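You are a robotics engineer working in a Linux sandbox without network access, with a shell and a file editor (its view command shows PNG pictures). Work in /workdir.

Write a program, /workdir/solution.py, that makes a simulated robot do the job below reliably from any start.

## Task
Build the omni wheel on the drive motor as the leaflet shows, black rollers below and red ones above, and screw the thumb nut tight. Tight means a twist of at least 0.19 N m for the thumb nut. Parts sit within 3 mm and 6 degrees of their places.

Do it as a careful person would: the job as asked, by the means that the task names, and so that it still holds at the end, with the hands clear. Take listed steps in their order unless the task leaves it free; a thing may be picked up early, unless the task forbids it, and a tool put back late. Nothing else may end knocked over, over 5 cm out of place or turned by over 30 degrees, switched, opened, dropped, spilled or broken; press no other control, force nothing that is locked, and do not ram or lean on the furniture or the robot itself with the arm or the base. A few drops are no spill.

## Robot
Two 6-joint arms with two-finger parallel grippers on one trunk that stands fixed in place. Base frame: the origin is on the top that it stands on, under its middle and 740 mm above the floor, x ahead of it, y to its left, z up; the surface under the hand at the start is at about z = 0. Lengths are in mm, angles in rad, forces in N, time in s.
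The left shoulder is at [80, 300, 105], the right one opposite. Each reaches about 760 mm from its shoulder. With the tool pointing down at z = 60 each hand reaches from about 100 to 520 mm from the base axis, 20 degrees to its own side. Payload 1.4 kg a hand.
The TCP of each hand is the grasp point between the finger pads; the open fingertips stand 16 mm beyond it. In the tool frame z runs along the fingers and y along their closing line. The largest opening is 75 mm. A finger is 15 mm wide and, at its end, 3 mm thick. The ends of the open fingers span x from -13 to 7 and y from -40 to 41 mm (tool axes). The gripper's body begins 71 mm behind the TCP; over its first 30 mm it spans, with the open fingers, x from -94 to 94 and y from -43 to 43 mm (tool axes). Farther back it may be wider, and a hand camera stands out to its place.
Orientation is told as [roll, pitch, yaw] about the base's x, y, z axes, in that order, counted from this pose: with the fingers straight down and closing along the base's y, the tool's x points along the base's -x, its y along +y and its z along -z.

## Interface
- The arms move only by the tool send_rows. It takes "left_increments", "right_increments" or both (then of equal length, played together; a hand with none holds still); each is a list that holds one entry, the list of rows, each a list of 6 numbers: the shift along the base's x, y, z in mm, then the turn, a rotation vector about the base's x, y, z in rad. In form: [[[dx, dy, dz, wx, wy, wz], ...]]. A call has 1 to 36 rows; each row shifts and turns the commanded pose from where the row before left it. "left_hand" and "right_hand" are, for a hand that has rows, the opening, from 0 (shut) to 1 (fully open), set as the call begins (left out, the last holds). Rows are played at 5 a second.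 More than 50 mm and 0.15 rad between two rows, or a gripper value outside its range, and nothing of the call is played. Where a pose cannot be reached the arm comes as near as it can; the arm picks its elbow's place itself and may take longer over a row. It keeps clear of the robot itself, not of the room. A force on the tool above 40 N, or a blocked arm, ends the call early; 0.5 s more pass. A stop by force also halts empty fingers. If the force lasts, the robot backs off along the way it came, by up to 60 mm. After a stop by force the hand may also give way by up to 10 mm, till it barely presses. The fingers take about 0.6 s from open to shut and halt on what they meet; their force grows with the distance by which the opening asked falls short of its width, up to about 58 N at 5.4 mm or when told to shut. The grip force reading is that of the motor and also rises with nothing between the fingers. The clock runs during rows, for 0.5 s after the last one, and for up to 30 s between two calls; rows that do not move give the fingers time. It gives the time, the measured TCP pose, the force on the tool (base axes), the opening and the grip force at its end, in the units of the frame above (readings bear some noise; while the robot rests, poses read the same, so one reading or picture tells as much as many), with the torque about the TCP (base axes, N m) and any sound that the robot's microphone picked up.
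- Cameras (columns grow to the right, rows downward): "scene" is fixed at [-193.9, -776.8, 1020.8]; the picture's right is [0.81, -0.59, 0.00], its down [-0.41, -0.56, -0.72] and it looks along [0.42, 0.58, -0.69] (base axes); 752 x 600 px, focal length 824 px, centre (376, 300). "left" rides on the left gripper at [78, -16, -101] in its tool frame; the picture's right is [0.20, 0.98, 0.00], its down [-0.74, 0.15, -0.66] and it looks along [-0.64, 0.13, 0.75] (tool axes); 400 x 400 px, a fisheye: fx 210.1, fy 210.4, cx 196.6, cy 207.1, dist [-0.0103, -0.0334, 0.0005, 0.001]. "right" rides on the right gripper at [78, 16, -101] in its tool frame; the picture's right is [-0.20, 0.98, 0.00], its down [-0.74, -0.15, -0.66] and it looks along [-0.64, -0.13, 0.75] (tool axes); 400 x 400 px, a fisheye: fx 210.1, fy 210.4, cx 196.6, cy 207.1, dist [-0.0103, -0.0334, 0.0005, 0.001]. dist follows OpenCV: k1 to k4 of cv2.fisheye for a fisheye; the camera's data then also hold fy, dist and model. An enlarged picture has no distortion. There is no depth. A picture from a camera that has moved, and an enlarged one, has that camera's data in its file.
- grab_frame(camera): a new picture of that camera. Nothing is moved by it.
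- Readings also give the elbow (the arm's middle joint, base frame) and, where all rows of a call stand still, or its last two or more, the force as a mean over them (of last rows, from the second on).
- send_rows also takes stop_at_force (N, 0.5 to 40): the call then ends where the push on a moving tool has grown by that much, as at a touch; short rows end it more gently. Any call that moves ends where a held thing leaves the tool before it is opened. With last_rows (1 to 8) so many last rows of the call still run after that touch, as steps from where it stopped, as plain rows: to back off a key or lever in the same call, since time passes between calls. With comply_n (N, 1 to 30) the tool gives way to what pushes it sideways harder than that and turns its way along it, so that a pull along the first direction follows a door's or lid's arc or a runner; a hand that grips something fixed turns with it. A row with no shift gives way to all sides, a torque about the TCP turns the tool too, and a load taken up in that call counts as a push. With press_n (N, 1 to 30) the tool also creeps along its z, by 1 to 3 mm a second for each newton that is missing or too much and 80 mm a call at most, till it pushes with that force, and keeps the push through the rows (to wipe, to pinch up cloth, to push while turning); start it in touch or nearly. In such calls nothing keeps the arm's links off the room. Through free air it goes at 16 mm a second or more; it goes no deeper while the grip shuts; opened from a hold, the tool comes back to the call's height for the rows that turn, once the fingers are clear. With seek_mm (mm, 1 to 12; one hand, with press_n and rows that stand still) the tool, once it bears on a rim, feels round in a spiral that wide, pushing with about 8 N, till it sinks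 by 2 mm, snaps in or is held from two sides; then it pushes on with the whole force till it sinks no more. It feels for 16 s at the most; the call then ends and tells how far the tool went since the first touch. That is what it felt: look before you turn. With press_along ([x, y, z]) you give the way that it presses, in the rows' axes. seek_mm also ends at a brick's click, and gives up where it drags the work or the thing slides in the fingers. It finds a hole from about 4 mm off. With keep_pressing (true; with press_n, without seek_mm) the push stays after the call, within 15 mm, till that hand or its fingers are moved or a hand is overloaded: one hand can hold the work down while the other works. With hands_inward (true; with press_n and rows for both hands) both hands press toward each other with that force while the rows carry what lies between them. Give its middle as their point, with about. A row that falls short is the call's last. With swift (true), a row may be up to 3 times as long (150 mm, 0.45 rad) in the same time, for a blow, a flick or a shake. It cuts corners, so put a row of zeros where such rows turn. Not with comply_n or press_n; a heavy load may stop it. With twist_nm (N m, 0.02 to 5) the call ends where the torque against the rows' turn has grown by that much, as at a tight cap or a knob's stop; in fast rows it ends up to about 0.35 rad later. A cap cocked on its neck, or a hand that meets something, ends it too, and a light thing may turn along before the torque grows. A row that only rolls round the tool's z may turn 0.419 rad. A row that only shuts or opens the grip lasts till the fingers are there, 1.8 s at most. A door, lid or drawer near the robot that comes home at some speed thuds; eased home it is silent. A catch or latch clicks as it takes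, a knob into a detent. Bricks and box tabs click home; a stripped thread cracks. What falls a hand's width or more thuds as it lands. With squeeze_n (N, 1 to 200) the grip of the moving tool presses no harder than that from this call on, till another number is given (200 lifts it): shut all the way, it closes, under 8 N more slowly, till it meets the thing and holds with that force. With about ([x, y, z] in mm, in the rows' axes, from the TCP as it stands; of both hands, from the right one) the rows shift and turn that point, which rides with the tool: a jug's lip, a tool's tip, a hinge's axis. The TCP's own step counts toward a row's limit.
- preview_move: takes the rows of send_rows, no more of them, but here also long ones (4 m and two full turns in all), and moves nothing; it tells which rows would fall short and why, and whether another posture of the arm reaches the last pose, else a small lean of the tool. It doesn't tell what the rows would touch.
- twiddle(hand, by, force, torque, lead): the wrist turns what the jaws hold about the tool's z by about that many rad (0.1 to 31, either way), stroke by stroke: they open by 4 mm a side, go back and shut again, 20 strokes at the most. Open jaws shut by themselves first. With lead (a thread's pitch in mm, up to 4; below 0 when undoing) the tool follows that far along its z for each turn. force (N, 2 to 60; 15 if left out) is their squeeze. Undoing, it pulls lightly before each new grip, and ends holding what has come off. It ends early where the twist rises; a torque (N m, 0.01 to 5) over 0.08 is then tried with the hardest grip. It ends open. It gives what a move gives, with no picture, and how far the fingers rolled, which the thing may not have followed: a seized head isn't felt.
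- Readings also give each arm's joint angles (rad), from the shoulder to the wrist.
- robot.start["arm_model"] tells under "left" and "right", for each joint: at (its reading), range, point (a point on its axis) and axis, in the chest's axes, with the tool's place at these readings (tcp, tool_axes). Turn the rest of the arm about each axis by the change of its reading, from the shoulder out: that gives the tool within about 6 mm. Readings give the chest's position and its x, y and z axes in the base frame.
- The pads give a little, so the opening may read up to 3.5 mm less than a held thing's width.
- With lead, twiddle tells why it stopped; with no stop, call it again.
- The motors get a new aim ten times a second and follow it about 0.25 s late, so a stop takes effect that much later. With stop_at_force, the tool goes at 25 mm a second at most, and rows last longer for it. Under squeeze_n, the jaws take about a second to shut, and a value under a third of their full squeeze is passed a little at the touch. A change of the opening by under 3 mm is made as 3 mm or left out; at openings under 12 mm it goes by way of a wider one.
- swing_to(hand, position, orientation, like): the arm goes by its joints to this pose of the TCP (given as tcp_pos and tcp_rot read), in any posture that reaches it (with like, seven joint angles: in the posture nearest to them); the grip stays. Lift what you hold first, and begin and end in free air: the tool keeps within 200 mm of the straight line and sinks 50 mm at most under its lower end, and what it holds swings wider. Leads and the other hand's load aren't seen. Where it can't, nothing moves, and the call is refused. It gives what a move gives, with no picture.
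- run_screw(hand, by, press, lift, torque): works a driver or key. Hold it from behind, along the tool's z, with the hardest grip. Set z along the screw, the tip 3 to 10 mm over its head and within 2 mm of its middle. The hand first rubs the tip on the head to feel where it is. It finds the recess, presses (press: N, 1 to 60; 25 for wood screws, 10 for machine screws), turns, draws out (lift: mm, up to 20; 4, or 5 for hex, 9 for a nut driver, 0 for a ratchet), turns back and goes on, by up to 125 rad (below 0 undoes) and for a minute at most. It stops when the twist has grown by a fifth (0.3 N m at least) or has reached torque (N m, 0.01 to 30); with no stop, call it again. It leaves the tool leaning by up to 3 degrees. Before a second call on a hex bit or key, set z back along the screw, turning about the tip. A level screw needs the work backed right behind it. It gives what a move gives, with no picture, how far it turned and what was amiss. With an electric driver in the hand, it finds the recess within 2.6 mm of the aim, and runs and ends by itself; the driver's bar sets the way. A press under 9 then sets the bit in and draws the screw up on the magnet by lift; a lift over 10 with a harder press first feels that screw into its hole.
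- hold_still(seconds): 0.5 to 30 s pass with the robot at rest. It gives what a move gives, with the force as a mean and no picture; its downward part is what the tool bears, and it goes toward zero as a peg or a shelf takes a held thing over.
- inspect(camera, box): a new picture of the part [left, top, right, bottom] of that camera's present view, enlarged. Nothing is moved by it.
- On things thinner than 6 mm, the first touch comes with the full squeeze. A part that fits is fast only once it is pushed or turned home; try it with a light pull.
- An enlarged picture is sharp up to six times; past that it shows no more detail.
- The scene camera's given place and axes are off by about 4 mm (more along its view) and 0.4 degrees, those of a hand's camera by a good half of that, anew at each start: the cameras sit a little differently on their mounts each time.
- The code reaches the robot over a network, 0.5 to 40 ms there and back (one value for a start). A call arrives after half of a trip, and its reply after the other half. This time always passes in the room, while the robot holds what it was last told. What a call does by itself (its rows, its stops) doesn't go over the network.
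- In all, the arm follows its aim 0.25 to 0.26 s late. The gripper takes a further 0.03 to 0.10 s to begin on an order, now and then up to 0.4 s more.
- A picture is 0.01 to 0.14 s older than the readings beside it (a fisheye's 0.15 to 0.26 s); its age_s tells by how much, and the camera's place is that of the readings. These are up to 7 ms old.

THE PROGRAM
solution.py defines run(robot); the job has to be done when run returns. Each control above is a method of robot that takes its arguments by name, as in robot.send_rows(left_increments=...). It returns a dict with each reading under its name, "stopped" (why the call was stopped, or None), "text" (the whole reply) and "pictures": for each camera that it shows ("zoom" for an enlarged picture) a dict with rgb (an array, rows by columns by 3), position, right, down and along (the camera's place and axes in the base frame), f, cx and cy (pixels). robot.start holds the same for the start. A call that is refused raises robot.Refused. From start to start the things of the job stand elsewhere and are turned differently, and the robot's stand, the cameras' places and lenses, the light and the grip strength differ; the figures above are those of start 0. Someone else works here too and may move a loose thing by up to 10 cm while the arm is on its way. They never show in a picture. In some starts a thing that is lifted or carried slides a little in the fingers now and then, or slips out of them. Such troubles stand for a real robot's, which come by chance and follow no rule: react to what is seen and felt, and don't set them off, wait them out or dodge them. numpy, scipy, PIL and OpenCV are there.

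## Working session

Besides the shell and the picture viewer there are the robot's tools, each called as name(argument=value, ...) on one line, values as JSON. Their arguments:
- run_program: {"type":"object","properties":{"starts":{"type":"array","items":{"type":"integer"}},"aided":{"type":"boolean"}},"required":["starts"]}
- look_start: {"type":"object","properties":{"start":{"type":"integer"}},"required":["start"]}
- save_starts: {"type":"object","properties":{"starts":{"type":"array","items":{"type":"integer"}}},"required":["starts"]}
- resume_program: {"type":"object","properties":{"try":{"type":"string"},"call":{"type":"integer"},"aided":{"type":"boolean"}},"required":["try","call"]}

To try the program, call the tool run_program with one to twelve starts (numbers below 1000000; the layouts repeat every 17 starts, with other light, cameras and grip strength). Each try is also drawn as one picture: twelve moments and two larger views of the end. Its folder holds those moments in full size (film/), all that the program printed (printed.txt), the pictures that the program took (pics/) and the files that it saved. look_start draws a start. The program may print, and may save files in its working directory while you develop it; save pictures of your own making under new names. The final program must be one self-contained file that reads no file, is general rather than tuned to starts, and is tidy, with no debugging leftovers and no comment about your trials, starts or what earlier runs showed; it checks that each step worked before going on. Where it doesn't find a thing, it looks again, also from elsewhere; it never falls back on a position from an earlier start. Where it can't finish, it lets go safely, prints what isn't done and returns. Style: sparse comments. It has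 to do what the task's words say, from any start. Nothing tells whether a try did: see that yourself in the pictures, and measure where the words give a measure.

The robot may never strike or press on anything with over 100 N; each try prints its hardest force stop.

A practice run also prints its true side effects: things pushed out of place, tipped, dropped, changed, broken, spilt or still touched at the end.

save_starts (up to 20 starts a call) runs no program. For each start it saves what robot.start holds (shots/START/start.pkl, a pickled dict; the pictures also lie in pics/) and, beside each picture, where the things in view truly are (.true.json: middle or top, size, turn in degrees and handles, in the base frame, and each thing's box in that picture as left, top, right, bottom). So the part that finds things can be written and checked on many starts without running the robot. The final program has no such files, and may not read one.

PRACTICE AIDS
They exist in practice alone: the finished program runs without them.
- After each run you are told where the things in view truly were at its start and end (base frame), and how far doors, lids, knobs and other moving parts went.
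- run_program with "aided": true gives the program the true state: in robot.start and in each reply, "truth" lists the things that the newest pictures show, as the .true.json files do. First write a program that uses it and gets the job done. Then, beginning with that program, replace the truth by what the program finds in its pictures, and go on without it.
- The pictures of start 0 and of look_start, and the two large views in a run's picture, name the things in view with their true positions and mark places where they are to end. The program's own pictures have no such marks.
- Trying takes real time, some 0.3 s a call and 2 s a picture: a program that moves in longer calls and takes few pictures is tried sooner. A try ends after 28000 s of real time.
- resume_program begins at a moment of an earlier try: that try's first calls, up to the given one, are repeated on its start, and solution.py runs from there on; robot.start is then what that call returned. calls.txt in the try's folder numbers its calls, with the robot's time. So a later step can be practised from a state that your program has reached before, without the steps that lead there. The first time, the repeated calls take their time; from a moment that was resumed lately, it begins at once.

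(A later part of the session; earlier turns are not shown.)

```bash
cd /workdir/dev; cat src/g_survey.py src/z_main.py
```

```text
# ---------------------------------------------------------------- finding the things

STEPS = {"white": 1, "black": 4, "blue": 1, "red": 4, "yellow": 1, "nut": 1}
LOOKOUTS = [(side, heading) for headings in ((35, -5), (80, 120, -40)) for side in (0, 1) for heading in headings]
SURE = 0.58
DOUBTFUL = {"motor": 0.45, "rack": 0.45, "white": 0.35, "blue": 0.3, "yellow": 0.3}

Find = collections.namedtuple("Find", "merit T seen view")


def outline(name, T):
    return apply(T, SHAPES[name].skin(15))


def hidden(view, p, parts):
    return any(shape.blocks(apply(inv(T), view.eye), apply(inv(T), [p]))[0] for shape, T in parts)


class Bench:
    """What lies where on the table, and what is on the motor's shaft (in the motor's frame)."""

    def __init__(self, robot):
        self.scene = Camera(robot, "scene")
        self.arms = [Arm(robot, side) for side in ("left", "right")]
        self.things = [Thing("mast", np.eye(4))]
        self.wheel = [Thing("motor", np.eye(4))]
        self.motor, self.motor_lost, self.loose = None, True, None

    def named(self, name):
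        return [t for t in self.things if t.name == name]

    def fitted(self, name):
        return [t for t in self.wheel if t.name == name]

    def due(self):
        return next((name for name, count in STEPS.items() if len(self.fitted(name)) < count), None)

    def lying(self, name):
        """How many of a kind should still lie on the table."""
        elsewhere = [*self.wheel, *(arm.load for arm in self.arms), self.loose and self.loose.part]
        return STEPS[name] - sum(thing.name == name for thing in elsewhere if thing)

    def wheel_parts(self, M, without=None):
        return [(t.shape, M @ t.T) for t in self.wheel if t is not without]

    def parts(self):
        return [t.part for t in self.things] + (self.wheel_parts(self.motor) if self.motor is not None else [])

    def group(self, thing):
        """The rack with its rollers if the thing is one of them, or else the thing alone."""
        for stand in self.named("rack"):
            places = apply(stand.T, np.c_[RACK_SEATS, np.full(8, 22)])
            racked = [t for t in self.things if t.name in ROLLERS and norm(places - t.place).min() < 6]
            if thing in racked:
                return [stand, *racked]
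        return [thing]

    def room(self, watched):
        """The room at some of the things, or at the wheel."""
        wheel, columns = self.wheel_parts(self.motor), [arm.column() for arm in self.arms]
        others = [t.part for t in self.things if t not in watched] + columns
        return Room(wheel, others) if watched is self.wheel else Room([t.part for t in watched], others + wheel)

    def travel(self, q, gap=None):
        arm, other = sorted(self.arms, key=lambda a: a is not self.arm)
        if np.abs(q - arm.q).max() > 0.03 or gap is not None:
            arm.reset_aim()
            arm.follow(route(arm, q, self.parts() + other.body()), 22 if arm.load else 32, gap)

    def park(self):
        self.travel(self.arm.aloft(-25, 320))

    def use(self, arm):
        if arm is not self.arm:
            self.park()
            self.arm = arm

    def begin(self):
        """Draws both hands up and in, and finds the leaflet, the one tall thing that is in their way."""
        for arm in self.arms:
            if not arm.calibrate():
                arm.calibrate()
            arm.glide(shifted(arm.T, 80 * UP), 30, 75)
            arm.follow([arm.aloft(35, 260)])
        found = [find_leaflet(camera.whole()) for camera in (self.scene, *(arm.camera for arm in self.arms))]
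        for heading in (0, 60):
            for arm in self.arms if max(f.merit for f in found) < 0.65 else []:
                arm.follow([arm.aloft(35, 320), arm.aloft(heading, 320)])
                found += [find_leaflet(arm.camera.whole()), find_leaflet(self.scene.whole())]
        log('leaflet', [(round(f.merit, 2), f.T[:2, 3].round(), round(yaw_of(f.T) / DEG)) for f in found])
        best = max(found, key=lambda f: f.merit + 0.1 * (f is found[0]))
        if best.merit < 0.5:
            raise Setback("the leaflet is not to be seen")
        self.things.append(Thing("leaflet", best.T))

    def search(self, camera, view, name, count, taken=()):
        """The best finds of a kind in a view, each checked in an enlarged picture."""
        riders = self.wheel_parts(np.eye(4))[1:] if name == "motor" else []
        leaflet = [t.part for t in self.named("leaflet")]
        screens = leaflet + [t.part for t in self.named("mast")]
        screens += self.wheel_parts(self.motor) if self.motor is not None and name != "motor" else []
        screens += [p for arm in self.arms for p in (arm.with_load() if arm.camera is camera else arm.body())]
        roughs = [T for T in hunt(view, name, count=count + 12)
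                  if all(norm(T[:2, 3] - p[:2]) > r for p, r in taken) and not hidden(view, T[:3, 3], leaflet)]
        roughs.sort(key=lambda T: hidden(view, T[:3, 3] + 10 * UP, screens) and name != "motor")
        finds = []
        for rough in roughs[:count + 2]:
            zoom = camera.zoom(np.r_[outline(name, rough), apply(rough, ring(65, 110, 8 * bool(riders)))], 22)
            starts = [shifted(S, k * (S[:3, 3] - view.eye)) for k in ((0,) if view.fixed else (0, -0.07, 0.07))
                      for L in lookalikes(name, rough, riders) for S in scattered(L, name in ("motor", "rack"), 14)]
            found = lock_on(zoom, name, starts, screens, riders)
            T = alike(name, found.T, rough) if name in ROLLERS else found.T
            place = [*T[:2, 3], (T if name in PLATES else rough)[2, 3]]
            place = place if view.fixed else grounded(view, T[:3, 3], rough[2, 3])
            T = pose(place, T[:3, :3]) if name in PLATES else upright(place, yaw_of(T))
            merit = found.score * min(found.count / (100 if name in (*ROLLERS, "nut") else 280), 1)
            log('search', camera.name, name, 'rough', rough[:2, 3], 'merit', merit, found.count, 'at', found.T[:3, 3], '->', T[:3, 3], yaw_of(T) / DEG, tilt_of(found.T) / DEG)
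            if merit > DOUBTFUL.get(name, SURE) and all(norm(T[:2, 3] - f.T[:2, 3]) > 25 or f.merit < merit for f in finds):
                finds = [f for f in finds if norm(T[:2, 3] - f.T[:2, 3]) > 25] + [Find(merit, T, found.T, zoom)]
            if sum(f.merit > SURE for f in finds) == count:
                break
        return sorted(finds, key=lambda f: -f.merit)[:count]

    def look_over(self, camera, doubts):
        """Notes the things that a camera shows better than they have been seen so far."""
        def note(name, finds):
            doubt = self.lying(name) - len(finds) + SURE - min([f.merit for f in finds], default=0)
            if doubt < doubts[name]:
                doubts[name] = doubt
                self.things = [t for t in self.things if t.name != name] + [Thing(name, f.T) for f in finds]

        view, rollers, taken = camera.whole(), {name: [] for name in ROLLERS}, []
        for rack_ in self.search(camera, view, "rack", 1) if max(doubts[n] for n in ROLLERS) > 0 else []:
            stand = next((alike("rack", t.T, rack_.T) for t in self.named("rack")), rack_.T)
            for x, y in RACK_SEATS:
                X = rack_.seen @ pose([x, y, 22])
                merit, name = max((fit([rack_.view], [(SHAPES[n], np.eye(4))], X, (X, spread(2, 3)), (), (6, 3)).merit, n)
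                                  for n in ROLLERS)
                log('seat', x, y, name, merit)
                if merit > 0.45:
                    rollers[name].append(Find(SURE + merit, stand @ pose([x, y, 22]), X, view))
                    taken.append((X[:3, 3], 22))
            if taken and not self.named("rack"):
                self.things.append(Thing("rack", stand))
        if doubts["motor"] > 0:
            for found in self.search(camera, view, "motor", 1, [(t.place, 110) for t in self.named("rack")]):
                if SURE - found.merit < doubts["motor"]:
                    doubts["motor"], self.motor = SURE - found.merit, found.T
        for name in STEPS:
            finds = rollers.get(name, [])
            if doubts[name] > 0 and len(finds) < self.lying(name):
                finds += self.search(camera, view, name, self.lying(name) - len(finds), taken * (name in ROLLERS))
            if finds:
                note(name, finds)

    def survey(self):
        """Finds the parts anew, and the motor if it is lost, by the scene camera and then from the lookouts."""
        for self.arm in sorted(self.arms, key=lambda a: a is not self.arm):
            self.park()
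        self.things = self.named("mast") + self.named("leaflet")
        doubts = {name: 9.0 * bool(self.lying(name)) for name in STEPS} | {"motor": 9.0 * self.motor_lost}
        self.look_over(self.scene, doubts)
        for k, (side, heading) in enumerate(LOOKOUTS):
            log('doubts', {n: round(float(d), 2) for n, d in doubts.items()})
            wanted = ["motor", *STEPS] if k < 4 else [self.due() or "nut"]
            if doubts["motor"] < 1 and max(doubts[name] for name in wanted) <= 0:
                break
            self.use(self.arms[side])
            try:
                self.travel(self.arm.aloft(heading, 260), None if self.arm.load else 75)
            except Setback:
                continue
            self.look_over(self.arm.camera, doubts)
        if self.motor is None:
            raise Setback("the motor is not to be seen")
        self.motor_lost = False


# ---------------------------------------------------------------- the job

def build(work, refused):
    """Does one step after another; after a setback it backs off, looks again and goes on."""
    trouble = None
    for _ in range(60):
        try:
            if trouble:
                work.back_off()
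            if not work.named("leaflet"):
                work.begin()
            if work.motor is None or trouble and not isinstance(trouble, Moved):
                work.survey()
            if not work.due():
                return work.tighten()
            work.add(work.due())
            trouble, work.failures = None, 0
        except (Setback, refused) as error:
            print("Setback:", str(error)[:120])
            trouble = error
            work.failures += 1
            if work.failures > 9:
                return


def run(robot):
    work = Work(robot)
    build(work, robot.Refused)
    for work.arm in sorted(work.arms, key=lambda arm: arm is not work.arm):
        for step in ([work.set_down] if work.arm.load else []) + [work.back_off, work.park]:
            try:
                step()
            except (Setback, robot.Refused) as error:
                print("Setback:", str(error)[:120])
    missing = [f"{count - len(work.fitted(name))} {name}" for name, count in STEPS.items() if len(work.fitted(name)) < count]
    if work.tight:
        print("The wheel is built and the nut is tight.")
    else:
        print("Not done: the nut is not tight; parts not fitted:", ", ".join(missing) or "none")
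```

```bash
cd /workdir/dev; cat src/h_work.py
```

```text
# ---------------------------------------------------------------- handling the parts

ANCHOR = pose([0, 0, 110])
OPENING = {"white": (54, 44), "blue": (54, 44), "yellow": (54, 44), "black": (41, 36), "red": (41, 36), "nut": (54, 47)}
WIDTH = {"white": 34, "blue": 34, "yellow": 34, "black": 26, "red": 26, "nut": 35}
SQUEEZE = {"black": 22, "red": 22, "nut": 22}
TIGHT = 0.42  # N m at the wrist, of which up to 0.19 is the arm's own friction
ON_SHAFT = spread([0.3, 0.3, 3], 0.5)

Plan = collections.namedtuple("Plan", "cost arm thing seat tool turn", defaults=[None] * 5)
Loose = collections.namedtuple("Loose", "arm part left_at tool")  # let go on the wheel, but not yet seen to sit


class Work(Bench):
    """Takes parts and fits them, watching through the hand's camera.

    self.seen is the motor's pose as that camera sees it, so it shares the errors of the hand's readings.
    self.meant is the pose in the hand at which the held part was meant to be gripped.
    """

    def __init__(self, robot):
        super().__init__(robot)
        self.seen, self.meant = np.eye(4), np.eye(4)
        self.failures = 0
        self.tight = False
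        self.rng = np.random.default_rng(0)

    def top_plate(self):
        return [t for t in self.wheel if t.name in PLATES or t.name == "motor"][-1]

    def free_seats(self, name):
        if name not in ROLLERS:
            return [pose(UP * (PLATES[name][0] if name in PLATES else NUT_SEAT))]
        plate = self.top_plate()
        places = [plate.T @ L for L in seats(plate.name)]
        return [L for L in places if all(norm(t.place - L[:3, 3]) > 20 for t in self.fitted(name))]

    def hold_at_seat(self, arm, name, seat, tool, room, bound=np.inf):
        if name == "nut":
            return best_sweep(arm, self.motor, tool, room, OPENING[name][1])[:2]
        rise = 10 if name in ROLLERS else 132 - seat[2, 3]
        return best_hold(arm, self.motor @ seat, tool, grips(name)[1], room, OPENING[name][1], (0, rise), bound)

    def options(self, name):
        """Arms and holds, the cheapest first; after a failure their order is shaken up."""
        shake = functools.partial(self.rng.uniform, 0, 2 * self.failures)
        arms = [((arm is not self.arm) + shake() / 2, arm) for arm in self.arms]
        return sorted(((c + more + shake(), arm, tool) for c, tool in grips(name)[0] for more, arm in arms),
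                      key=lambda option: option[0])

    def choose(self, name, seat):
        """The best arm, part and hold for bringing a part to a seat, or with no seat just for taking it."""
        sources = [(t, self.room(self.group(t))) for t in self.named(name)]
        room, best = self.room(self.wheel), Plan(np.inf)
        for cost, arm, tool in self.options(name):
            if seat is not None and cost < best.cost:
                more, turn = self.hold_at_seat(arm, name, seat, tool, room, best.cost - cost)
                cost += np.inf if turn is None else more
            for thing, around in sources if cost < best.cost else []:
                more, turn = best_hold(arm, thing.T, tool, grips(name)[1], around, OPENING[name][0], (0, 20), best.cost - cost)
                if turn is not None:
                    best = Plan(cost + more, arm, thing, seat, tool, turn)
        return best

    def see(self, name, T, known, views=None):
        """A close look at one part; where its model suits the picture poorly, other poses are tried too."""
        arm, views = self.arm, views or [self.arm.camera.zoom(outline(name, T), 8)]
        parts = [((CLOSE_UPS if arm.load else SHAPES)[name], np.eye(4))]
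        blockers = arm.parts() + (self.wheel_parts(self.seen) if norm((T - self.seen)[:2, 3]) < 65 else [])
        found = fit(views, parts, T, (T, known), blockers)
        if found.score < 0.7:
            starts = slipped(T, arm.T) + slipped(arm.T @ self.meant, arm.T) if arm.load else scattered(T, 2, 5)
            rough = lock_on(views[0], name, starts, blockers).T
            other = fit(views, parts, rough, (rough, known), blockers)
            found = other if other.merit > found.merit + 0.03 else found
        if found.merit < (0.33 if name == "white" else 0.4):
            raise Setback("the " + name + " is out of sight")
        return alike(name, found.T, T)

    def spot(self, name, T, riders=()):
        found = find_near(self.arm.camera.whole(), name, T, self.arm.with_load(), riders)
        log('spot', name, found.score, found.count, o6(offset(found.T, T)))
        if found.merit < (0.6 if name in (*ROLLERS, "nut") else 0.5):
            raise Setback("the " + name + " is not where it was")
        return found.T

    def check_place(self, name, now, before):
        """Calls for a new plan if a thing is far from where the present one has it."""
        if norm(now[:2, 3] - before[:2, 3]) > 25 + 10 * self.failures or abs(yaw_of(now @ inv(before))) > 15 * DEG:
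            raise Moved("the " + name + " lies elsewhere")

    def grasp(self, name, X, tool, hover):
        """Brings the open hand over a part and then down to its hold, looking after each move, and shuts it."""
        arm = self.arm
        for height in (hover, 0, 0, 0, 0, 0):
            error = offset(shifted(X @ tool, height * UP), arm.T)
            log('pick', height, o6(error))
            if not height and norm(error[:2]) < 1.5 and abs(error[2]) < 2 and norm(error[3:]) < 3 * DEG:
                break
            if norm(error[:3]) > 7 or norm(error[3:]) > 3 * DEG:
                arm.glide(nudged(arm.T, error))
            else:
                arm.trim(arm.T[:3, 3], error[:3])
            X = self.see(name, X, spread(4, 2))
        if norm(offset(X @ tool, arm.T)[:3]) > 5:
            raise Setback("the hand does not get to the " + name)
        arm.grip(0, 7, squeeze_n=SQUEEZE.get(name, 200))
        log('gap', arm.gap, arm.reply[arm.side + '_grasp_force'])
        if abs(arm.gap - WIDTH[name]) > 5:
            raise Setback("the " + name + " is not gripped")
        arm.load, self.meant = Thing(name, inv(arm.T) @ X), inv(tool)

    def take(self, plan):
        arm, thing, name = self.arm, plan.thing, plan.thing.name
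        self.travel(arm.eased(shifted(thing.T @ plan.turn @ plan.tool, 55 * UP)), OPENING[name][0])
        (base, *riders), before = self.group(thing), thing.T
        Y = self.spot(base.name, base.T, [(t.shape, inv(base.T) @ t.T) for t in riders])
        change = alike(base.name, Y, base.T) @ inv(base.T)
        X = change @ before
        for t in (base, *riders):
            t.T = upright(X[:3, 3] * [1, 1, 0], yaw_of(change)) @ pose(before[:3, 3] * [-1, -1, 0]) @ t.T
        self.check_place(name, X, before)
        if arm.own_room(arm.chain.solve(np.array([X @ plan.turn @ plan.tool])))[0] < -self.failures:
            raise Moved("the " + name + " lies too near the arm for this hold")
        self.grasp(name, self.see(name, X @ plan.turn, spread(8, 5)), plan.tool, 20)
        self.things.remove(thing)
        arm.glide(shifted(arm.T, 40 * UP))
        arm.load.T = inv(arm.T) @ self.see(name, arm.held(), spread(4, 5))
        log('held', o6(offset(inv(arm.load.T), plan.tool)), arm.gap)

    def set_down(self):
        """Lays the held part on a bare spot of the table, as near to its middle as may be."""
        arm, name, view = self.arm, self.arm.load.name, self.scene.whole()
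        size = norm(arm.load.shape.points[:, :2]).max() + 20
        parts = cKDTree(np.concatenate([apply(T, shape.skin(8)) for shape, T in self.parts()]))
        spots = np.array(list(itertools.product(range(120, 481, 30), range(-300, 301, 30), [14 * (name in ROLLERS)])))
        bare = view.shows(spots[:, None] + np.r_[ring(size, 0, 12), ring(size / 2, 0, 6)], "green").mean(1)
        costs = norm(spots - [250, 0, 0]) + 1000 * (1 - bare) + self.rng.uniform(0, 60, len(spots))
        turns_, room = [(0.0, turned(2, a * DEG)) for a in range(0, 360, 15)], self.room([])
        for spot in spots[np.argsort(costs)]:
            if parts.query(spot)[0] > size:
                lying = pose(spot, turn_between(arm.held()[:3, 2], UP) @ arm.held()[:3, :3])
                turn = best_hold(arm, lying, inv(arm.load.T), turns_, room, OPENING[name][1], (0, 20), 8)[1]
                if turn is not None:
                    break
        else:
            raise Setback("there is no room to lay the " + name + " down")
        T = lying @ turn @ inv(arm.load.T)
        self.travel(arm.eased(shifted(T, 45 * UP)))
        arm.glide(shifted(T, -5 * UP), 6)
        arm.grip(OPENING[name][1], 4)
        arm.load = None
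        self.things.append(Thing(name, lying @ turn))
        arm.glide(shifted(arm.T, 55 * UP), 10)

    def find_wheel(self):
        self.motor_lost, before = True, self.motor
        self.seen = self.spot("motor", before, self.wheel_parts(np.eye(4))[1:])
        self.motor_lost, self.motor = False, upright((self.seen @ ANCHOR)[:3, 3] * [1, 1, 0], yaw_of(self.seen))
        self.check_place("motor", self.motor, before)

    def refit_wheel(self, views, known, without=None):
        A = self.seen @ ANCHOR
        blockers = self.arm.with_load() + ([(without.shape, self.seen @ without.T)] if without else [])
        found = fit(views, self.wheel_parts(inv(ANCHOR), without), A, (A, known), blockers)
        self.seen = found.T @ inv(ANCHOR)
        if found.score < 0.4:
            self.find_wheel()

    def sight(self, known=spread(3, 1.2)):
        """Sees the held part and the wheel together."""
        arm, load, X, top = self.arm, self.arm.load, self.arm.held(), self.top_plate()
        wide = apply(self.seen, ring(45, 60, 8) if top.name == "motor" else ring(60, top.place[2] + 6, 12))
        views = [arm.camera.zoom(outline(load.name, X), 8), arm.camera.zoom(np.r_[wide, [X[:3, 3]]], 6)]
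        now = self.see(load.name, X, spread(2, 3), views)
        load.T = inv(arm.T) @ now
        if norm(offset(now, X)[3:]) > 12 * DEG:
            raise Moved("the " + load.name + " has turned in the fingers")
        self.refit_wheel(views, known)
        if top.name != "motor":
            P = self.seen @ top.T
            P = fit(views, [(top.shape, np.eye(4))], P, (P, spread(1, [0.5, 0.5, 2])),
                    arm.with_load() + self.wheel_parts(self.seen, top), (6, 3)).T
            self.turn_plate(top, yaw_of(inv(self.seen) @ P))
            self.seen = P @ inv(top.T)

    def turn_plate(self, plate, yaw):
        """Notes a plate's play on the shaft; its rollers turn with it."""
        turn = turned(2, np.clip(wrap(yaw, np.pi / 2), -0.07, 0.07) - yaw_of(plate.T))
        for t in self.wheel:
            if t is plate or ROLLERS.get(t.name) == plate.name:
                t.T = turn @ t.T

    def line_up(self, base, seat, height, tolerance):
        """Brings the held part over a seat (in the frame of a fitted part) so that the shoulder would lower it there."""
        arm = self.arm
        for tries in range(10):
            X, goal = arm.held(), self.seen @ base.T @ seat
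            above = turn_between(self.seen[:3, 2], UP) @ (X[:3, 3] - goal[:3, 3])
            lowered = arm.chain.forward(arm.raised(arm.q, -above[2])) @ arm.load.T
            miss = -above - (lowered[:3, 3] - X[:3, 3])
            turn = rotvec(alike(arm.load.name, goal, lowered)[:3, :3] @ lowered[:3, :3].T)
            log('line', height, 'above', above[2], 'miss', miss[:2], 'turn', turn / DEG)
            coarse = abs(above[2] - height) > 9 or norm(miss[:2]) > 6 or norm(turn[:2]) > 3 * DEG
            if not coarse and max(norm(miss[:2]), abs(turn[2]) / (1.5 * DEG)) < tolerance * max(tries / 2.5, 1):
                return above[2]
            if coarse:
                q = arm.chain.solve(nudged(lowered, np.r_[miss, turn]) @ inv(arm.load.T))
                if arm.chain.slack(q) < -0.06:
                    raise Moved("the seat is out of reach with this hold")
                arm.follow([arm.raised(q, height)], 10)
            else:
                arm.trim(X[:3, 3], [*miss[:2], (height - above[2]) * (abs(height - above[2]) > 3)], turn[2])
            self.sight()
        raise Setback("the " + arm.load.name + " does not get over its seat")

    def bring(self, seat):
        """Carries the part over its seat, clear above the shaft, and finds the wheel there."""
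        arm = self.arm
        height = SHAFT_TOP + 38 - seat[2, 3] - arm.load.shape.points[:, 2].min() / 2
        self.travel(arm.raised(arm.chain.solve(self.motor @ seat @ inv(arm.load.T)), height))
        self.find_wheel()
        self.sight(spread(6, 3))

    def lies(self, base, seat):
        """Where the held part is, seen from its seat."""
        return inv(self.seen @ base.T @ seat) @ self.arm.held()

    def locate(self, part, known):
        """Sees the wheel, and where a part that is not held lies on it: at its place, or caught above it."""
        arm = self.arm
        views = [arm.camera.zoom(outline(part.name, self.seen @ part.T), 12),
                 arm.camera.zoom(apply(self.seen, np.r_[ring(62, 60, 12), ring(62, 130, 12)]), 6)]
        self.refit_wheel(views, spread(4, 1.5), part)
        X, blockers = self.seen @ part.T, arm.parts() + self.wheel_parts(self.seen, part)
        found = fit(views, [(part.shape, np.eye(4))], X, (X, known), blockers)
        if found.score < (0.45 if part.name in ("white", "nut") else 0.65):
            starts = [X @ upright(z * UP, a * DEG) for z in range(0, 140 - int(part.place[2]), 6) for a in (0, 22, 45, -22)]
            found = max(found, lock_on(views[1], part.name, starts, blockers), key=lambda f: f.merit)
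        lies = inv(self.seen) @ alike(part.name, found.T, X)
        log('LIES', part.name, o6(offset(lies, part.T)), found.score, 'z', lies[2, 3], 'yaw', yaw_of(self.seen) / DEG)
        if found.score < 0.4:
            raise Setback("the " + part.name + " is not to be seen on the wheel")
        return lies

    def let_go(self, seat):
        arm, load = self.arm, self.arm.load
        self.loose, arm.load = Loose(arm, Thing(load.name, seat), inv(self.seen) @ arm.held(), inv(load.T)), None
        arm.grip(OPENING[load.name][1], 4)
        arm.glide(shifted(arm.T, 25 * UP), 8)
        return self.sits(self.loose)

    def look_again(self):
        """Goes back to the loose part; if it is not seen now, it will be sought on the table."""
        arm, part, left_at, tool = loose = self.loose
        self.use(arm)
        self.travel(arm.eased(shifted(self.motor @ left_at @ tool, 45 * UP)), OPENING[part.name][1])
        self.find_wheel()
        self.loose = None
        if self.sits(loose):
            return True
        self.back_off()
        return False

    def sits(self, loose):
        """Tells whether a part that was let go sits in its place; one that does not is gripped again."""
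        arm, part, left_at, tool = loose
        leeway = 2 if part.name == "nut" else 1
        for _ in range(2):
            lies = self.locate(part, spread(4, 5))
            self.loose, error = loose, offset(lies, part.T)
            if norm(error[:3]) < 2.5 * leeway and norm(error[3:]) < 5 * DEG * leeway:
                self.loose = None
                self.wheel.append(part)
                if part.name in PLATES:
                    self.turn_plate(part, yaw_of(lies))
                arm.glide(shifted(arm.T, 30 * UP))
                return True
        self.grasp(part.name, self.seen @ alike(part.name, lies, left_at), tool, 12)
        self.loose = None
        return False

    def fit_plate(self, seat, turn):
        """Lowers the plate on the square of the shaft; where it catches, it is rocked, let go, or lined up anew."""
        arm, level, base = self.arm, seat[2, 3], self.top_plate()
        at = lambda z: pose((z - base.place[2]) * UP) @ turn
        self.bring(pose(140 * UP) @ turn)
        self.line_up(base, at(140), 13, 1.5)
        left = np.inf
        for tries in range(12):
            if tries % 4 == 0:
                arm.sink(self.line_up(base, at(123), 10, 0.9) + min(123 - level, 8), 0.005)
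            self.sight()
            left, before = self.lies(base, at(level))[2, 3], left
            aside = offset(self.seen @ base.T @ at(level + left), arm.held())[[0, 1, 5]]
            log('plate left', left, o6(offset(self.lies(base, at(level)), np.eye(4))), 'read', arm.T[2, 3], arm.reply[arm.side + '_wrist_force'])
            if left < 1.5 or tries % 4 == 3 and norm(aside[:2]) < 2.2:
                if self.let_go(upright(level * UP, yaw_of(base.T))):
                    return
            elif left + level < 121.5 and 9 < left < before - 1.5:
                arm.follow(arm.line(shifted(arm.T, -left * UP)), 5, extra=0.003)
            elif tries % 4 < 3:
                arm.rock(np.clip(left, 2, 6), 3 * DEG, aside)
        raise Setback("the " + arm.load.name + " plate does not go home")

    def fit_roller(self, place, turn):
        """Lowers the roller into its notches; where a pin catches, it lifts and aims a little aside."""
        arm, base = self.arm, self.top_plate()
        seat, caught = inv(base.T) @ place @ turn, []
        self.bring(place @ turn)
        self.line_up(base, seat, 42, 6)
        for _ in range(7):
            aim = min(np.arange(-3, 3.1, 0.25), key=lambda x: abs(x) + 3 * sum(max(1.2 - abs(x - c), 0) for c in caught))
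            arm.sink(self.line_up(base, seat @ pose([aim, 0, 0]), 19.5, 0.6), 0.003)
            self.sight()
            lies = turn @ self.lies(base, seat)
            log('roller left', aim, o6(offset(lies @ inv(turn), np.eye(4))), 'read', arm.T[2, 3], arm.reply[arm.side + '_wrist_force'])
            if lies[2, 3] < 3 and self.let_go(base.T @ seat @ inv(turn)):
                return
            if lies[2, 3] > 9:
                caught.append((inv(turn) @ lies)[0, 3])
            arm.sink(lies[2, 3] - 20)
            self.sight()
        raise Setback("the " + arm.load.name + " roller does not go in")

    def screw_path(self, X, tool, start, end, lift=0.0, step=0.13, bend=np.zeros((1, 6))):
        """Postures that turn the nut clockwise from pose X and down its thread, from one angle to another."""
        poses = [nudged(X, np.polyval(bend, a)) @ upright(-PITCH * a / (2 * np.pi) * UP, -a) @ tool
                 for a in np.linspace(start, end, int(abs(end - start) / step) + 2)]
        return [self.arm.raised(q, lift) for q in self.arm.chain.solve(np.array(poses))]

    def fit_nut(self, seat, turn):
        """Sets the nut on the shaft, aiming nearer or farther if it catches, and starts it on the thread."""
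        arm, base, tip = self.arm, self.wheel[0], pose(141 * UP) @ turn
        self.bring(tip)
        away = -unit((inv(arm.load.T) @ arm.mount)[:3, 3] * [1, 1, 0])
        for aim, rocking in itertools.product((0, 2.5, -2.5, 0, 5, -5), (False, True)):
            if rocking:
                arm.rock(4, 0, np.zeros(3))
            else:
                arm.sink(self.line_up(base, tip @ pose(aim * away), 8, 0.6) + 5, 0.003)
            self.sight()
            log('nut left', self.lies(base, pose(THREAD_TOP * UP))[2, 3])
            if self.lies(base, pose(THREAD_TOP * UP))[2, 3] < 2:
                arm.follow(self.screw_path(arm.held(), inv(arm.load.T), 0, 45 * DEG, -1.5)[1:], 30, 0)
                if self.let_go(pose(THREAD_TOP * UP)):
                    return
                break
        raise Setback("the nut does not go on the shaft")

    def rehearse(self, nut, tool, angle):
        """Goes back through the stroke above the nut; gives how the readings' error changes along it."""
        stops, sights = np.linspace(angle, 0, 3), []
        self.travel(self.screw_path(self.motor @ nut.T, tool, angle, angle, 50)[0], OPENING["nut"][0])
        self.find_wheel()
        for start, end in zip([angle, *stops], stops):
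            self.arm.follow(self.screw_path(self.seen @ nut.T, tool, start, end, 24)[1:], 40)
            if start > end:
                self.find_wheel()
            nut.T = pose(self.locate(nut, ON_SHAFT)[2, 3] * UP)
            sights.append(self.seen @ pose(THREAD_TOP * UP))
        log('bend', *[o6(offset(S, sights[-1])) for S in sights[:2]])
        return np.polyfit(stops, [offset(S, sights[-1]) for S in sights], 2)

    def snug(self, path, a, end, step):
        """Turns the nut in short steps with the hardest grip, and opens: (the angle reached, whether it is tight)."""
        arm, twists, tight = self.arm, [0.0], False
        arm.grip(0, 6, squeeze_n=200)
        while a < end and not tight:
            a, before = a + (0.05 if twists[-1] > 0.3 else step), a
            p, q = path(before, a)
            arm.play([q + arm.lag * np.clip((q - p) / 0.001, -1, 1)] * 2)
            twists.append(arm.twist)
            log('twist', a, arm.twist, (arm.q - q) * 1e3)
            tight = twists[-1] > TIGHT or min(twists[-4:]) > 0.8 * TIGHT
        arm.grip(OPENING["nut"][1], 4)
        return a, tight

    def tighten(self):
        """Screws the nut down stroke by stroke, with a light grip till it is nearly home."""
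        (nut,), room, heights = self.fitted("nut"), self.room(self.wheel), []
        sweeps = [(best_sweep(arm, self.motor, tool, room, OPENING["nut"][1]), cost, arm, tool)
                  for cost, arm, tool in self.options("nut")]
        (_, turn, angle), _, arm, tool = min(sweeps, key=lambda s: s[0][0] + s[1])
        if turn is None:
            raise Setback("no hand can turn the nut")
        log('SWEEP', arm.side, angle / DEG, np.arccos(-tool[2, 2]) / DEG)
        self.use(arm)
        tool, per_turn = turn @ tool, round(2 * np.pi / angle)
        bend = self.rehearse(nut, tool, angle)
        arm.follow(self.screw_path(self.seen @ nut.T, tool, 0, 0, 4)[1:], 8)
        while not self.tight:
            heights.append(self.locate(nut, ON_SHAFT)[2, 3])
            nut.T = pose(np.median(heights[-3:]) * UP)
            idle = sum(z < heights[-1] + 1 for z in heights) / per_turn
            if idle > 4 or len(heights) > 12 * per_turn:
                raise Setback("the nut does not go home")
            path = functools.partial(self.screw_path, self.seen @ nut.T, tool, bend=bend)
            log('stroke', heights[-1], idle, o6(offset(self.seen @ nut.T @ tool, arm.T)))
            arm.trim(arm.T[:3, 3], offset(self.seen @ nut.T @ tool, arm.T)[:3])
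            if nut.place[2] > NUT_SEAT + 2.8 and idle < 2:
                arm.follow(path(0, angle, -1.5 * (nut.place[2] > THREAD_TOP - 1))[1:], 45, 0, wait=4, squeeze_n=15)
                arm.grip(OPENING["nut"][1], 4)
                reached, felt = angle, False
            else:
                reached, felt = self.snug(path, 0, angle - 0.05, 0.1)
            if felt:  # a finger that has caught on something feels the same, so try again at another angle
                other = reached - 0.7 if reached > 0.7 else min(reached + 0.5, angle - 0.35)
                arm.follow(path(reached, other, 4) + path(other, other)[1:], 45)
                reached, felt = self.snug(path, other, other + 0.35, 0.05)
            self.tight = felt and nut.place[2] < NUT_SEAT + 3.5
            if not self.tight:
                arm.follow(path(reached, 0, 4), 45)

    def has_lost_load(self):
        arm = self.arm
        arm.grip(None, 2)
        return bool(arm.load) and arm.gap < WIDTH[arm.load.name] - 12

    def add(self, name):
        """Takes a part of this kind, unless a hand holds one, and fits it."""
        if self.loose and self.look_again():
            return
        places = self.free_seats(name)
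        self.use(max(self.arms, key=lambda arm: (bool(arm.load), arm is self.arm)))
        if self.arm.load and self.failures > 2:
            self.set_down()
        if not self.arm.load:
            plans = [plan for plan in (self.choose(name, seat) for seat in places) if plan.arm]
            plan = max(plans, key=lambda p: p.cost) if plans else self.choose(name, None)
            if not plan.arm:
                raise Setback("no " + name + " part is in sight and in reach")
            log('PLAN', name, plan.cost, plan.arm.side, 'pitch', np.arccos(-plan.tool[2, 2]) / DEG, plan.tool[:3, 3], plan.seat is not None and plan.seat[:3, 3])
            self.use(plan.arm)
            self.take(plan)
            places.sort(key=lambda seat: seat is not plan.seat)
        arm, room = self.arm, self.room(self.wheel)
        for seat in places:
            turn = self.hold_at_seat(arm, name, seat, inv(arm.load.T), room)[1]
            if turn is not None:
                break
        else:
            self.set_down()
            raise Moved("the " + name + " needs another hold")
        try:
            (self.fit_plate if name in PLATES else self.fit_roller if name in ROLLERS else self.fit_nut)(seat, turn)
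        except Setback:
            if self.has_lost_load() and norm((arm.held() - self.motor @ seat)[:2, 3]) < 25:
                self.find_wheel()
                self.let_go(pose(THREAD_TOP * UP) if name == "nut" else seat)
            raise

    def back_off(self):
        """Notes whether the part is still held, and lifts the hand clear, with a held part off the shaft."""
        arm = self.arm
        if self.has_lost_load():
            arm.load = None
        if not arm.load:
            arm.grip(arm.gap + 10, 3)
        on_shaft = arm.load and norm((arm.held() - self.motor)[:2, 3]) < 30
        arm.glide(shifted(arm.T, max(45, SHAFT_TOP + 20 - arm.held()[2, 3] if on_shaft else 0) * UP), 10)
```

```bash
cd /workdir; for d in runs/02[1-6]_start*; do n=$(grep -c Setback $d/printed.txt 2>/dev/null); if [ "$n" != "0" ]; then echo "$d: $(grep Setback $d/printed.txt | cut -c10-60 | tr '\n' '|' | cut -c1-330)"; fi; done
```

```text
runs/021_start55: the motor lies elsewhere|the blue lies elsewhere|
runs/021_start56: the yellow lies elsewhere|the nut lies elsewhere|
runs/021_start59: the white needs another hold|
runs/021_start60: the nut is out of sight|
runs/021_start61: the yellow is out of sight|the yellow is out of sight|the yellow is out of sight|the yellow is out of sight|the yellow is out of sight|the yellow is out of sight|the yellow is out of sight|the yellow is out of sight|
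runs/021_start62: the nut does not go on the shaft|
runs/021_start64: the motor lies elsewhere|the blue lies elsewhere|the nut lies elsewhere|
runs/021_start66: the black lies elsewhere|the black does not get over its seat|the hand does not get to the black|the rack is not where it was|the motor lies elsewhere|the motor lies elsewhere|
runs/022_start100: the white lies elsewhere|the black lies elsewhere|the blue lies elsewhere|the motor lies elsewhere|the motor lies elsewhere|the motor lies elsewhere|
runs/022_start66: the black lies elsewhere|the motor lies elsewhere|the motor lies elsewhere|
runs/022_start68: the motor lies elsewhere|the motor lies elsewhere|
runs/022_start70: the hand does not get to the nut|
runs/022_start72: the white lies elsewhere|the blue lies elsewhere|the motor lies elsewhere|the yellow lies elsewhere|
runs/022_start77: the motor lies elsewhere|
runs/022_start78: the motor lies elsewhere|the motor lies elsewhere|
runs/022_start83: the black lies elsewhere|the black lies elsewhere|the hand does not get to the black|the black is not where it was|the black lies elsewhere|the blue lies elsewhere|the motor lies elsewhere|the motor lies elsewhere|the motor lies elsewhere|
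runs/022_start84: the white lies elsewhere|the black needs another hold|
runs/022_start95: the white needs another hold|the nut does not go on the shaft|the nut does not go on the shaft|
runs/023_start102: the motor lies elsewhere|the motor lies elsewhere|
runs/023_start103: the blue lies elsewhere|stopped in row 7 (left hand): the held thing left t|
runs/023_start104: the nut needs another hold|
runs/023_start105: the hand does not get to the black|the hand does not get to the black|the hand does not get to the black|stopped in row 2 (right hand): the arm was blocked |the hand does not get to the black|the hand does not get to the black|stopped in row 2 (right hand): the arm was blocked |
runs/023_start106: the motor lies elsewhere|the blue lies elsewhere|the motor lies elsewhere|the nut lies elsewhere|
runs/023_start107: the motor lies elsewhere|the yellow lies elsewhere|the nut lies elsewhere|
runs/023_start109: the motor lies elsewhere|
runs/023_start112: the hand does not get to the white|the black roller does not go in|the black roller does not go in|the black roller does not go in|the black roller does not go in|the black roller does not go in|the black roller does not go in|the black roller does not go in|
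runs/024_start105: the white lies elsewhere|the black lies too near the arm for this hold|
runs/024_start112: the blue does not get over its seat|the yellow is not gripped|the yellow is not where it was|the yellow is not where it was|the yellow is not where it was|the yellow is not where it was|the yellow is not where it was|the yellow is not where it was|the yellow is not where it was|the yellow is not where it was|the yellow is not wh
runs/024_start113: the hand does not get to the black|the hand does not get to the black|the nut does not get over its seat|
runs/024_start114: the red lies elsewhere|the red lies elsewhere|the red lies elsewhere|the red lies elsewhere|the red lies elsewhere|
runs/024_start115: the motor lies elsewhere|
runs/024_start116: the blue lies too near the arm for this hold|
runs/024_start117: the blue does not get over its seat|the motor lies elsewhere|
runs/024_start118: the white is out of sight|
runs/024_start122: the black lies too near the arm for this hold|
runs/024_start123: the black lies elsewhere|the blue lies elsewhere|the motor lies elsewhere|
runs/024_start129: stopped in row 5 (right hand): the held thing left |the blue does not get over its seat|
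runs/024_start134: the black lies elsewhere|the motor lies elsewhere|the motor lies elsewhere|
runs/025_start112: the yellow is not gripped|stop|
runs/026_start136: the white lies elsewhere|the motor lies elsewhere|the motor lies elsewhere|the motor lies elsewhere|
runs/026_start139: the black lies too near the arm for this hold|the black lies too near the arm for this hold|the black needs another hold|the nut lies elsewhere|
runs/026_start140: the motor lies elsewhere|the blue lies elsewhere|the motor lies elsewhere|
runs/026_start143: the white lies elsewhere|
runs/026_start149: the white lies elsewhere|the white lies elsewhere|
runs/026_start151: the motor lies elsewhere|
runs/026_start163: the white lies elsewhere|the white needs another hold|the white does not get over its seat|the hand does not get to the nut|the hand does not get to the nut|the hand does not get to the nut|the hand does not get to the nut|the hand does not get to the nut|
runs/026_start168: the white lies elsewhere|the black is out of sight|the black is out of sight|the black is out of sight|the blue lies elsewhere|the motor lies elsewhere|
```

```bash
cd /workdir; for d in runs/027_start*; do echo "$d: $(grep INJECT $d/log.txt | cut -c1-60 | tr '\n' '|')"; echo "    $(grep Setback $d/printed.txt | cut -c10-50 | uniq -c | sed 's/^ *//' | tr '\n' '|' | cut -c1-500)"; done; cat dev/exp/dbg.py; cat dev/show.py
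```

```text
runs/027_start103: INJECT {11, 4, 6} {10, 4}|INJECT drop black [-5.3 -3.  -0. ]|INJECT loose black|INJECT drop red [-10.3 -11.5  -0. ]|
    1 injected drop|1 injected loose|1 the blue lies elsewhere|1 injected drop|2 the hand does not get to the red|1 stopped in row 3 (right hand): the force |8 the hand does not get to the red|
runs/027_start104: INJECT {0, 9, 4} {1, 11}|INJECT drop white [-7.7 -0.  -0. ]|
    1 injected drop|9 the hand does not get to the white|
runs/027_start135: INJECT {8, 1, 5} {10, 6}|INJECT drop black [-10.    7.8  -0. ]|INJECT drop blue [-7.3 22.   0. ]|INJECT loose red|INJECT drop red [-5.3 -0.1 -0. ]|INJECT loose yellow|
    2 injected drop|1 injected loose|1 injected drop|1 injected loose|9 the motor is not where it was|
runs/027_start136: INJECT {0, 9, 3} {9, 5}|INJECT drop white [ 2.6 -6.  -0. ]|INJECT drop black [21.  5.  0.]|
    1 the white lies elsewhere|2 injected drop|1 the black is out of sight|2 the hand does not get to the black|5 no black part is in sight and in reach|1 the black is out of sight|1 no black part is in sight and in reach|
runs/027_start139: INJECT {8, 4, 5} {10, 6}|INJECT drop black [-2.  -6.2  0. ]|INJECT drop blue [-17.2  -4.8  -0. ]|INJECT loose red|INJECT drop red [-11.5  -3.   -0. ]|INJECT loose yellow|
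    2 the black lies too near the arm for this |1 injected drop|1 the black needs another hold|1 injected drop|1 injected loose|1 injected drop|1 injected loose|2 the motor is not where it was|1 the nut lies elsewhere|
runs/027_start140: INJECT {9, 4, 5} {1, 11}|INJECT loose black|INJECT drop black [-2.9 -3.4 -0. ]|INJECT drop blue [ 0.2 -8.7  0. ]|INJECT drop red [-10.8  -4.   -0. ]|
    1 the motor lies elsewhere|1 injected loose|1 injected drop|1 the blue lies elsewhere|1 injected drop|1 the motor lies elsewhere|1 injected drop|9 no red part is in sight and in reach|
runs/027_start142: INJECT {9, 10, 3} {0, 6}|INJECT loose white|INJECT drop black [-5.2 13.7  0. ]|
    1 the white lies elsewhere|1 injected loose|1 injected drop|1 the hand does not get to the black|4 no black part is in sight and in reach|1 the hand does not get to the black|4 no black part is in sight and in reach|
runs/027_start143: INJECT {8, 10, 3} {9, 5}|INJECT drop black [-1.7 10.3  0. ]|INJECT loose blue|
    1 the white lies elsewhere|1 injected drop|1 injected loose|9 the motor is not where it was|
runs/027_start148: INJECT {0, 9, 3} {0, 1}|INJECT drop white [15.1 -2.2 -0. ]|INJECT loose white|INJECT loose black|INJECT drop black [-2.9 -4.3 -0. ]|INJECT drop red [-3.8 -2.5 -0. ]|
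    1 injected drop|2 injected loose|2 injected drop|
runs/027_start149: INJECT {0, 8, 2} {9, 10}|INJECT drop white [-6.2  2.1  0. ]|INJECT drop black [2.8 5.3 0. ]|INJECT drop red [-3.   0.1  0. ]|INJECT loose red|INJECT loose yellow|
    2 the white lies elsewhere|1 injected drop|1 the white lies too near the arm for this |1 the hand does not get to the white|2 injected drop|1 injected loose|2 the motor lies elsewhere|1 injected loose|9 the motor is not where it was|
runs/027_start163: INJECT {0, 4, 6} {0, 1}|INJECT drop white [-13.5  -9.4  -0. ]|INJECT loose white|INJECT loose black|INJECT drop black [-15.2  -0.6  -0. ]|
    1 injected drop|2 injected loose|1 injected drop|4 the hand does not get to the black|10 the motor is not where it was|
runs/027_start168: INJECT {2, 10, 6} {9, 11}|INJECT drop black [ 1.7  0.6 -0. ]|INJECT drop red [-10.8  -2.9  -0. ]|INJECT loose red|INJECT drop yellow [-12.2  -0.5   0. ]|INJECT loose nut|
    1 the white lies elsewhere|1 the black is out of sight|1 the motor is not where it was|1 injected drop|1 the blue lies elsewhere|1 injected drop|1 injected loose|1 injected drop|1 the motor lies elsewhere|1 injected loose|

import pickle, time
np.set_printoptions(precision=1,suppress=True,linewidth=170)
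_LOG=open('log.txt','w'); _N=[0]; _V=[]
def log(*a):
    print(*[('%.2f'%x if isinstance(x,(float,np.floating)) else x) for x in a],file=_LOG,flush=True)
def o6(x): return np.r_[x[:3],np.array(x[3:])/DEG]
_view0=Camera.view
def _view(self,data):
    v=_view0(self,data); v.n=_N[0]; _N[0]+=1
    pickle.dump((v.rgb,v.T,v.f,v.c,v.tint,v.k,v.fixed),open('v%03d.pkl'%v.n,'wb')); return v
Camera.view=_view
_fit0=fit
def _nm(s): return next((n for n,x in [*SHAPES.items(),*CLOSE_UPS.items()] if x is s),'FINGER' if s is FINGER else 'PALM' if s is PALM else 'LINK' if s is LINK else 'SHEET' if s is SHEET else 'FITTINGS')
def fit(views,parts,T,prior=None,blockers=(),reaches=(16,8,4),limit=400):
    f=_fit0(views,parts,T,prior,blockers,reaches,limit)
    if limit>=400:
        ns=[getattr(v,'n',-1) for v in views]
        pickle.dump((ns,[(_nm(s),L) for s,L in parts],T,prior,[(_nm(s),L) for s,L in blockers],reaches,f.T,f.score),_FITS); _FITS.flush()
        log('  fit',ns,_nm(parts[0][0]),'s',f.score,'n',f.count,'d',o6(offset(f.T,T)))
    return f
_FITS=open('fits.pkl','wb')
NAMES={'drive':'motor','white':'white','blue':'blue','yellow':'yellow','black':'black','red':'red','thumb':'nut','round':'block','wheel':'leaflet','roller':'rack'}
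def tpose(t):
    n=NAMES[t['name'].split()[0]]; c=np.array(t['centre'],float)
    if n not in('black','red'): c[2]-=t['size'][2]/2
    if n in('motor','rack','leaflet','block'): c[2]=0
    return n,upright(c,t['yaw']*DEG)
def tell(robot,side,*names):
    r=robot.grab_frame(camera=side)
    log('TRUTH',*[(t['name'].split()[0],t['centre'],t['yaw'],t['tilt']) for t in r['truth'] if NAMES[t['name'].split()[0]] in names])
_sb=Setback.__init__
def _sbi(self,*a): log('SETBACK',*a); _sb(self,*a)
Setback.__init__=_sbi
_lock0=lock_on
def lock_on(view,name,starts,blockers=(),riders=()):
    f=_lock0(view,name,starts,blockers,riders)
    pickle.dump((getattr(view,'n',-1),name,starts,[(_nm(s),L) for s,L in blockers],[(_nm(s),L) for s,L in riders],f.T,f.score),_LOCK); _LOCK.flush(); return f
_LOCK=open('locks.pkl','wb')
_survey0=Bench.survey
def _survey(self):
    t=time.process_time(); _survey0(self)
    log('SURVEY','%.0fs'%(time.process_time()-t),'motor',self.motor[:2,3],yaw_of(self.motor)/DEG,*[(x.name,x.place.round(),round(yaw_of(x.T)/DEG)) for x in self.things[1:]])
    pickle.dump((self.motor,[(x.name,x.T) for x in self.things]),open('survey%d.pkl'%_N[0],'wb'))
Bench.survey=_survey
_play0=Arm.play; _P=[0]
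def _play(self,*a,**k):
    _P[0]+=1
    if _P[0]+_N[0]>1500: raise RuntimeError('budget')
    return _play0(self,*a,**k)
Arm.play=_play
_add0=Work.add
def _add(self,name):
    log('ADD',name,'call',_P[0]+_N[0],'t',self.arm.reply['time'],'cpu',time.process_time()); _add0(self,name)
Work.add=_add
from lib import *
import sys,glob
def rundir(a): return sorted(glob.glob(f'{_d}/../runs/*_start{a}' if a.isdigit() else f'{_d}/../runs/{a}'))[-1]
import lib; _d=os.path.dirname(os.path.abspath(lib.__file__))
def fits(d):
    f=open(d+'/fits.pkl','rb'); out=[]
    while True:
        try: out.append(pickle.load(f))
        except EOFError: return out
SH=dict(SHAPES,FINGER=FINGER,PALM=PALM,LINK=LINK,SHEET=SHEET,FITTINGS=FITTINGS)
def getv(d,n): return mkview(*pickle.load(open(d+'/v%03d.pkl'%n,'rb')))
if __name__=='__main__':
    d=rundir(sys.argv[1]); F=fits(d); ims=[]
    for a in sys.argv[2:]:
        raw=a.endswith('r'); n=int(a.rstrip('r')); v=gam(getv(d,n),.8); im=v.rgb.copy(); last={}
        for ns,parts,T0,prior,bl,reaches,T,sc in F:
            if n in ns and not raw: last[(parts[0][0],tuple((T[:3,3]/25).round()))]=(parts,T,bl)
        for k,(parts,T,bl) in enumerate(last.values()):
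            overlay(v,[(SH[s],T@L) for s,L in parts],[(SH[s],L) for s,L in bl],im=im,col=[(255,0,255),(255,120,0),(0,160,0)][k%3])
        cv2.putText(im,str(n),(4,16),0,.55,(255,0,0),2); ims.append(cv2.resize(im,(int(400*im.shape[1]/im.shape[0]),400))[:,:500])
    mont(ims,min(4,len(ims)))
```

```bash
cd /workdir; for d in 023_start103 024_start129 021_start60 024_start118; do echo == $d; grep -v '^  fit\|^  mv\|^seat' runs/$d/log.txt | grep -B4 -A12 'SETBACK.*\(left t\|out of sight\)' | grep -v '^search' | cut -c1-260; done
```

```text
== 023_start103
pick 20 [  5.8  -7.5 -38.6   0.4   2.4  -0.7]
pick 0 [  1.5  -0.1 -20.9   0.3   0.3   0.1]
pick 0 [ 1.4 -0.4  0.2 -0.1  0.2  0.1]
gap 35.40 19.20
SETBACK stopped in row 7 (left hand): the held thing left the tool; the commanded pose is now the measured one
doubts {'white': 0.0, 'black': 0.0, 'blue': 0.0, 'red': 0.0, 'yellow': 0.0, 'nut': -0.25, 'motor': 0.0}
SURVEY 1s motor [314.6  36.4] 64.24 ('leaflet', array([647., 107.,   0.]), -85) ('nut', array([436.,  27.,   0.]), 2)
ADD nut call 434 t 505.50 cpu 98.06
PLAN nut 4.87 left pitch 15.00 [-4.1  0.  23.7] [  0.   0. 127.]
spot nut 0.90 101 [ 4.8 -7.6 -9.3  4.6  4.1  2.5]
pick 20 [  8.   -2.3 -29.7   2.7   3.4   0.4]
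pick 0 [  0.2   0.1 -21.5  -1.8  -0.7   0.2]
pick 0 [ 3.7 -3.6  5.  -1.  -1.1 -0. ]
pick 0 [-3.9  2.8  0.4  0.4  0.5 -0.1]
pick 0 [ 0.7 -1.   0.5 -0.5 -0.6 -0. ]
gap 34.60 20.80
== 024_start129
pick 20 [ -1.3  11.3 -30.5   0.2  -0.8   1.4]
pick 0 [ -0.4  -0.  -19.1  -0.   -0.3   0.4]
pick 0 [-0.5  0.5  0.5  0.3 -0.1 -0.8]
gap 25.70 21.80
SETBACK stopped in row 5 (right hand): the held thing left the tool; the commanded pose is now the measured one
doubts {'white': 0.0, 'black': -0.79, 'blue': -0.26, 'red': -0.81, 'yellow': -0.31, 'nut': -0.3, 'motor': 0.0}
SURVEY 2s motor [483.4  40.5] 104.28 ('leaflet', array([ 457., -385.,    0.]), -179) ('rack', array([ 211., -114.,    0.]), 14) ('black', array([ 186., -198.,   22.]), 14) ('black', array([ 162., -101.,   22.]), 14) ('black', array([237., -30.,  22.]), 14) ('b
ADD black call 131 t 169.10 cpu 50.48
PLAN black 2.99 right pitch 30.00 [-6.7  0.   7.7] [-46.    1.1  88.5]
spot rack 0.74 589 [-4.8  6.8  4.2  0.1  0.4  1.9]
pick 20 [ -2.4   4.6 -29.9   0.6  -0.9   1.6]
pick 0 [  0.3   0.5 -19.3   0.4  -0.3   0.1]
pick 0 [ 0.2 -0.9  0.5  0.1 -0.2  0.1]
== 021_start60
PLAN nut 3.17 left pitch 20.00 [-4.4  0.  23.7] [  0.   0. 127.]
spot nut 0.90 102 [ -2.3 -17.3  -4.2   1.5   2.1   0.8]
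pick 20 [ -1.  -13.4 -35.9  -1.8   1.1  -0.5]
pick 0 [ -2.1  -1.9 -23.    0.1   0.3  -0.2]
SETBACK the nut is out of sight
doubts {'white': 0.0, 'black': 0.0, 'blue': 0.0, 'red': 0.0, 'yellow': 0.0, 'nut': -0.33, 'motor': 0.0, 'rack': 9.0}
SURVEY 0s motor [364.5  21.1] 112.17 ('leaflet', array([672.,  96.,   0.]), -83) ('nut', array([488., 109.,   0.]), 1)
ADD nut call 467 t 497.30 cpu 72.03
PLAN nut 1.88 left pitch 25.00 [-5.   0.  23.5] [  0.   0. 127.]
spot nut 0.87 103 [ -0.7 -17.5  -3.2   0.7   2.8  -0.9]
pick 20 [ -2.1 -14.7 -34.5  -1.8   0.9   0.2]
pick 0 [ -2.4  -2.4 -24.3   0.2   0.3  -0.1]
pick 0 [-0.8 -1.1 -3.   0.1  0.  -0.1]
pick 0 [ 0.1  0.8 -3.5  0.8 -0.2 -0.2]
pick 0 [-0.1  0.1 -3.4  0.5 -0.1 -0.2]
gap 34.90 21.00
== 024_start118
ADD white call 22 t 35.40 cpu 10.87
PLAN white 0.02 left pitch 15.00 [-3.7  0.  22.7] [ 0.  0. 80.]
spot white 0.65 621 [11.3 10.1 -1.5  1.6  1.1  2.2]
pick 20 [ 11.4   9.2 -37.    1.    0.5   1.9]
SETBACK the white is out of sight
doubts {'white': -0.28, 'black': -0.77, 'blue': 1.58, 'red': -0.79, 'yellow': -0.34, 'nut': -0.27, 'motor': 0.0}
doubts {'white': -0.28, 'black': -0.77, 'blue': 1.58, 'red': -0.79, 'yellow': -0.34, 'nut': -0.27, 'motor': 0.0}
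doubts {'white': -0.28, 'black': -0.77, 'blue': -0.26, 'red': -0.79, 'yellow': -0.34, 'nut': -0.27, 'motor': 0.0}
SURVEY 3s motor [341.9  51.6] 152.33 ('leaflet', array([641.,  96.,   0.]), -91) ('rack', array([ 359., -171.,    0.]), 102) ('white', array([119., 110.,  -1.]), 0) ('black', array([ 442., -198.,   22.]), 102) ('black', array([ 344., -220.,   22.]), 102) ('bla
ADD white call 41 t 66.80 cpu 19.69
PLAN white 0.76 left pitch 15.00 [-3.7  0.  22.7] [ 0.  0. 80.]
spot white 0.68 618 [15.3 10.4  0.1  1.4  0.3  1.7]
```

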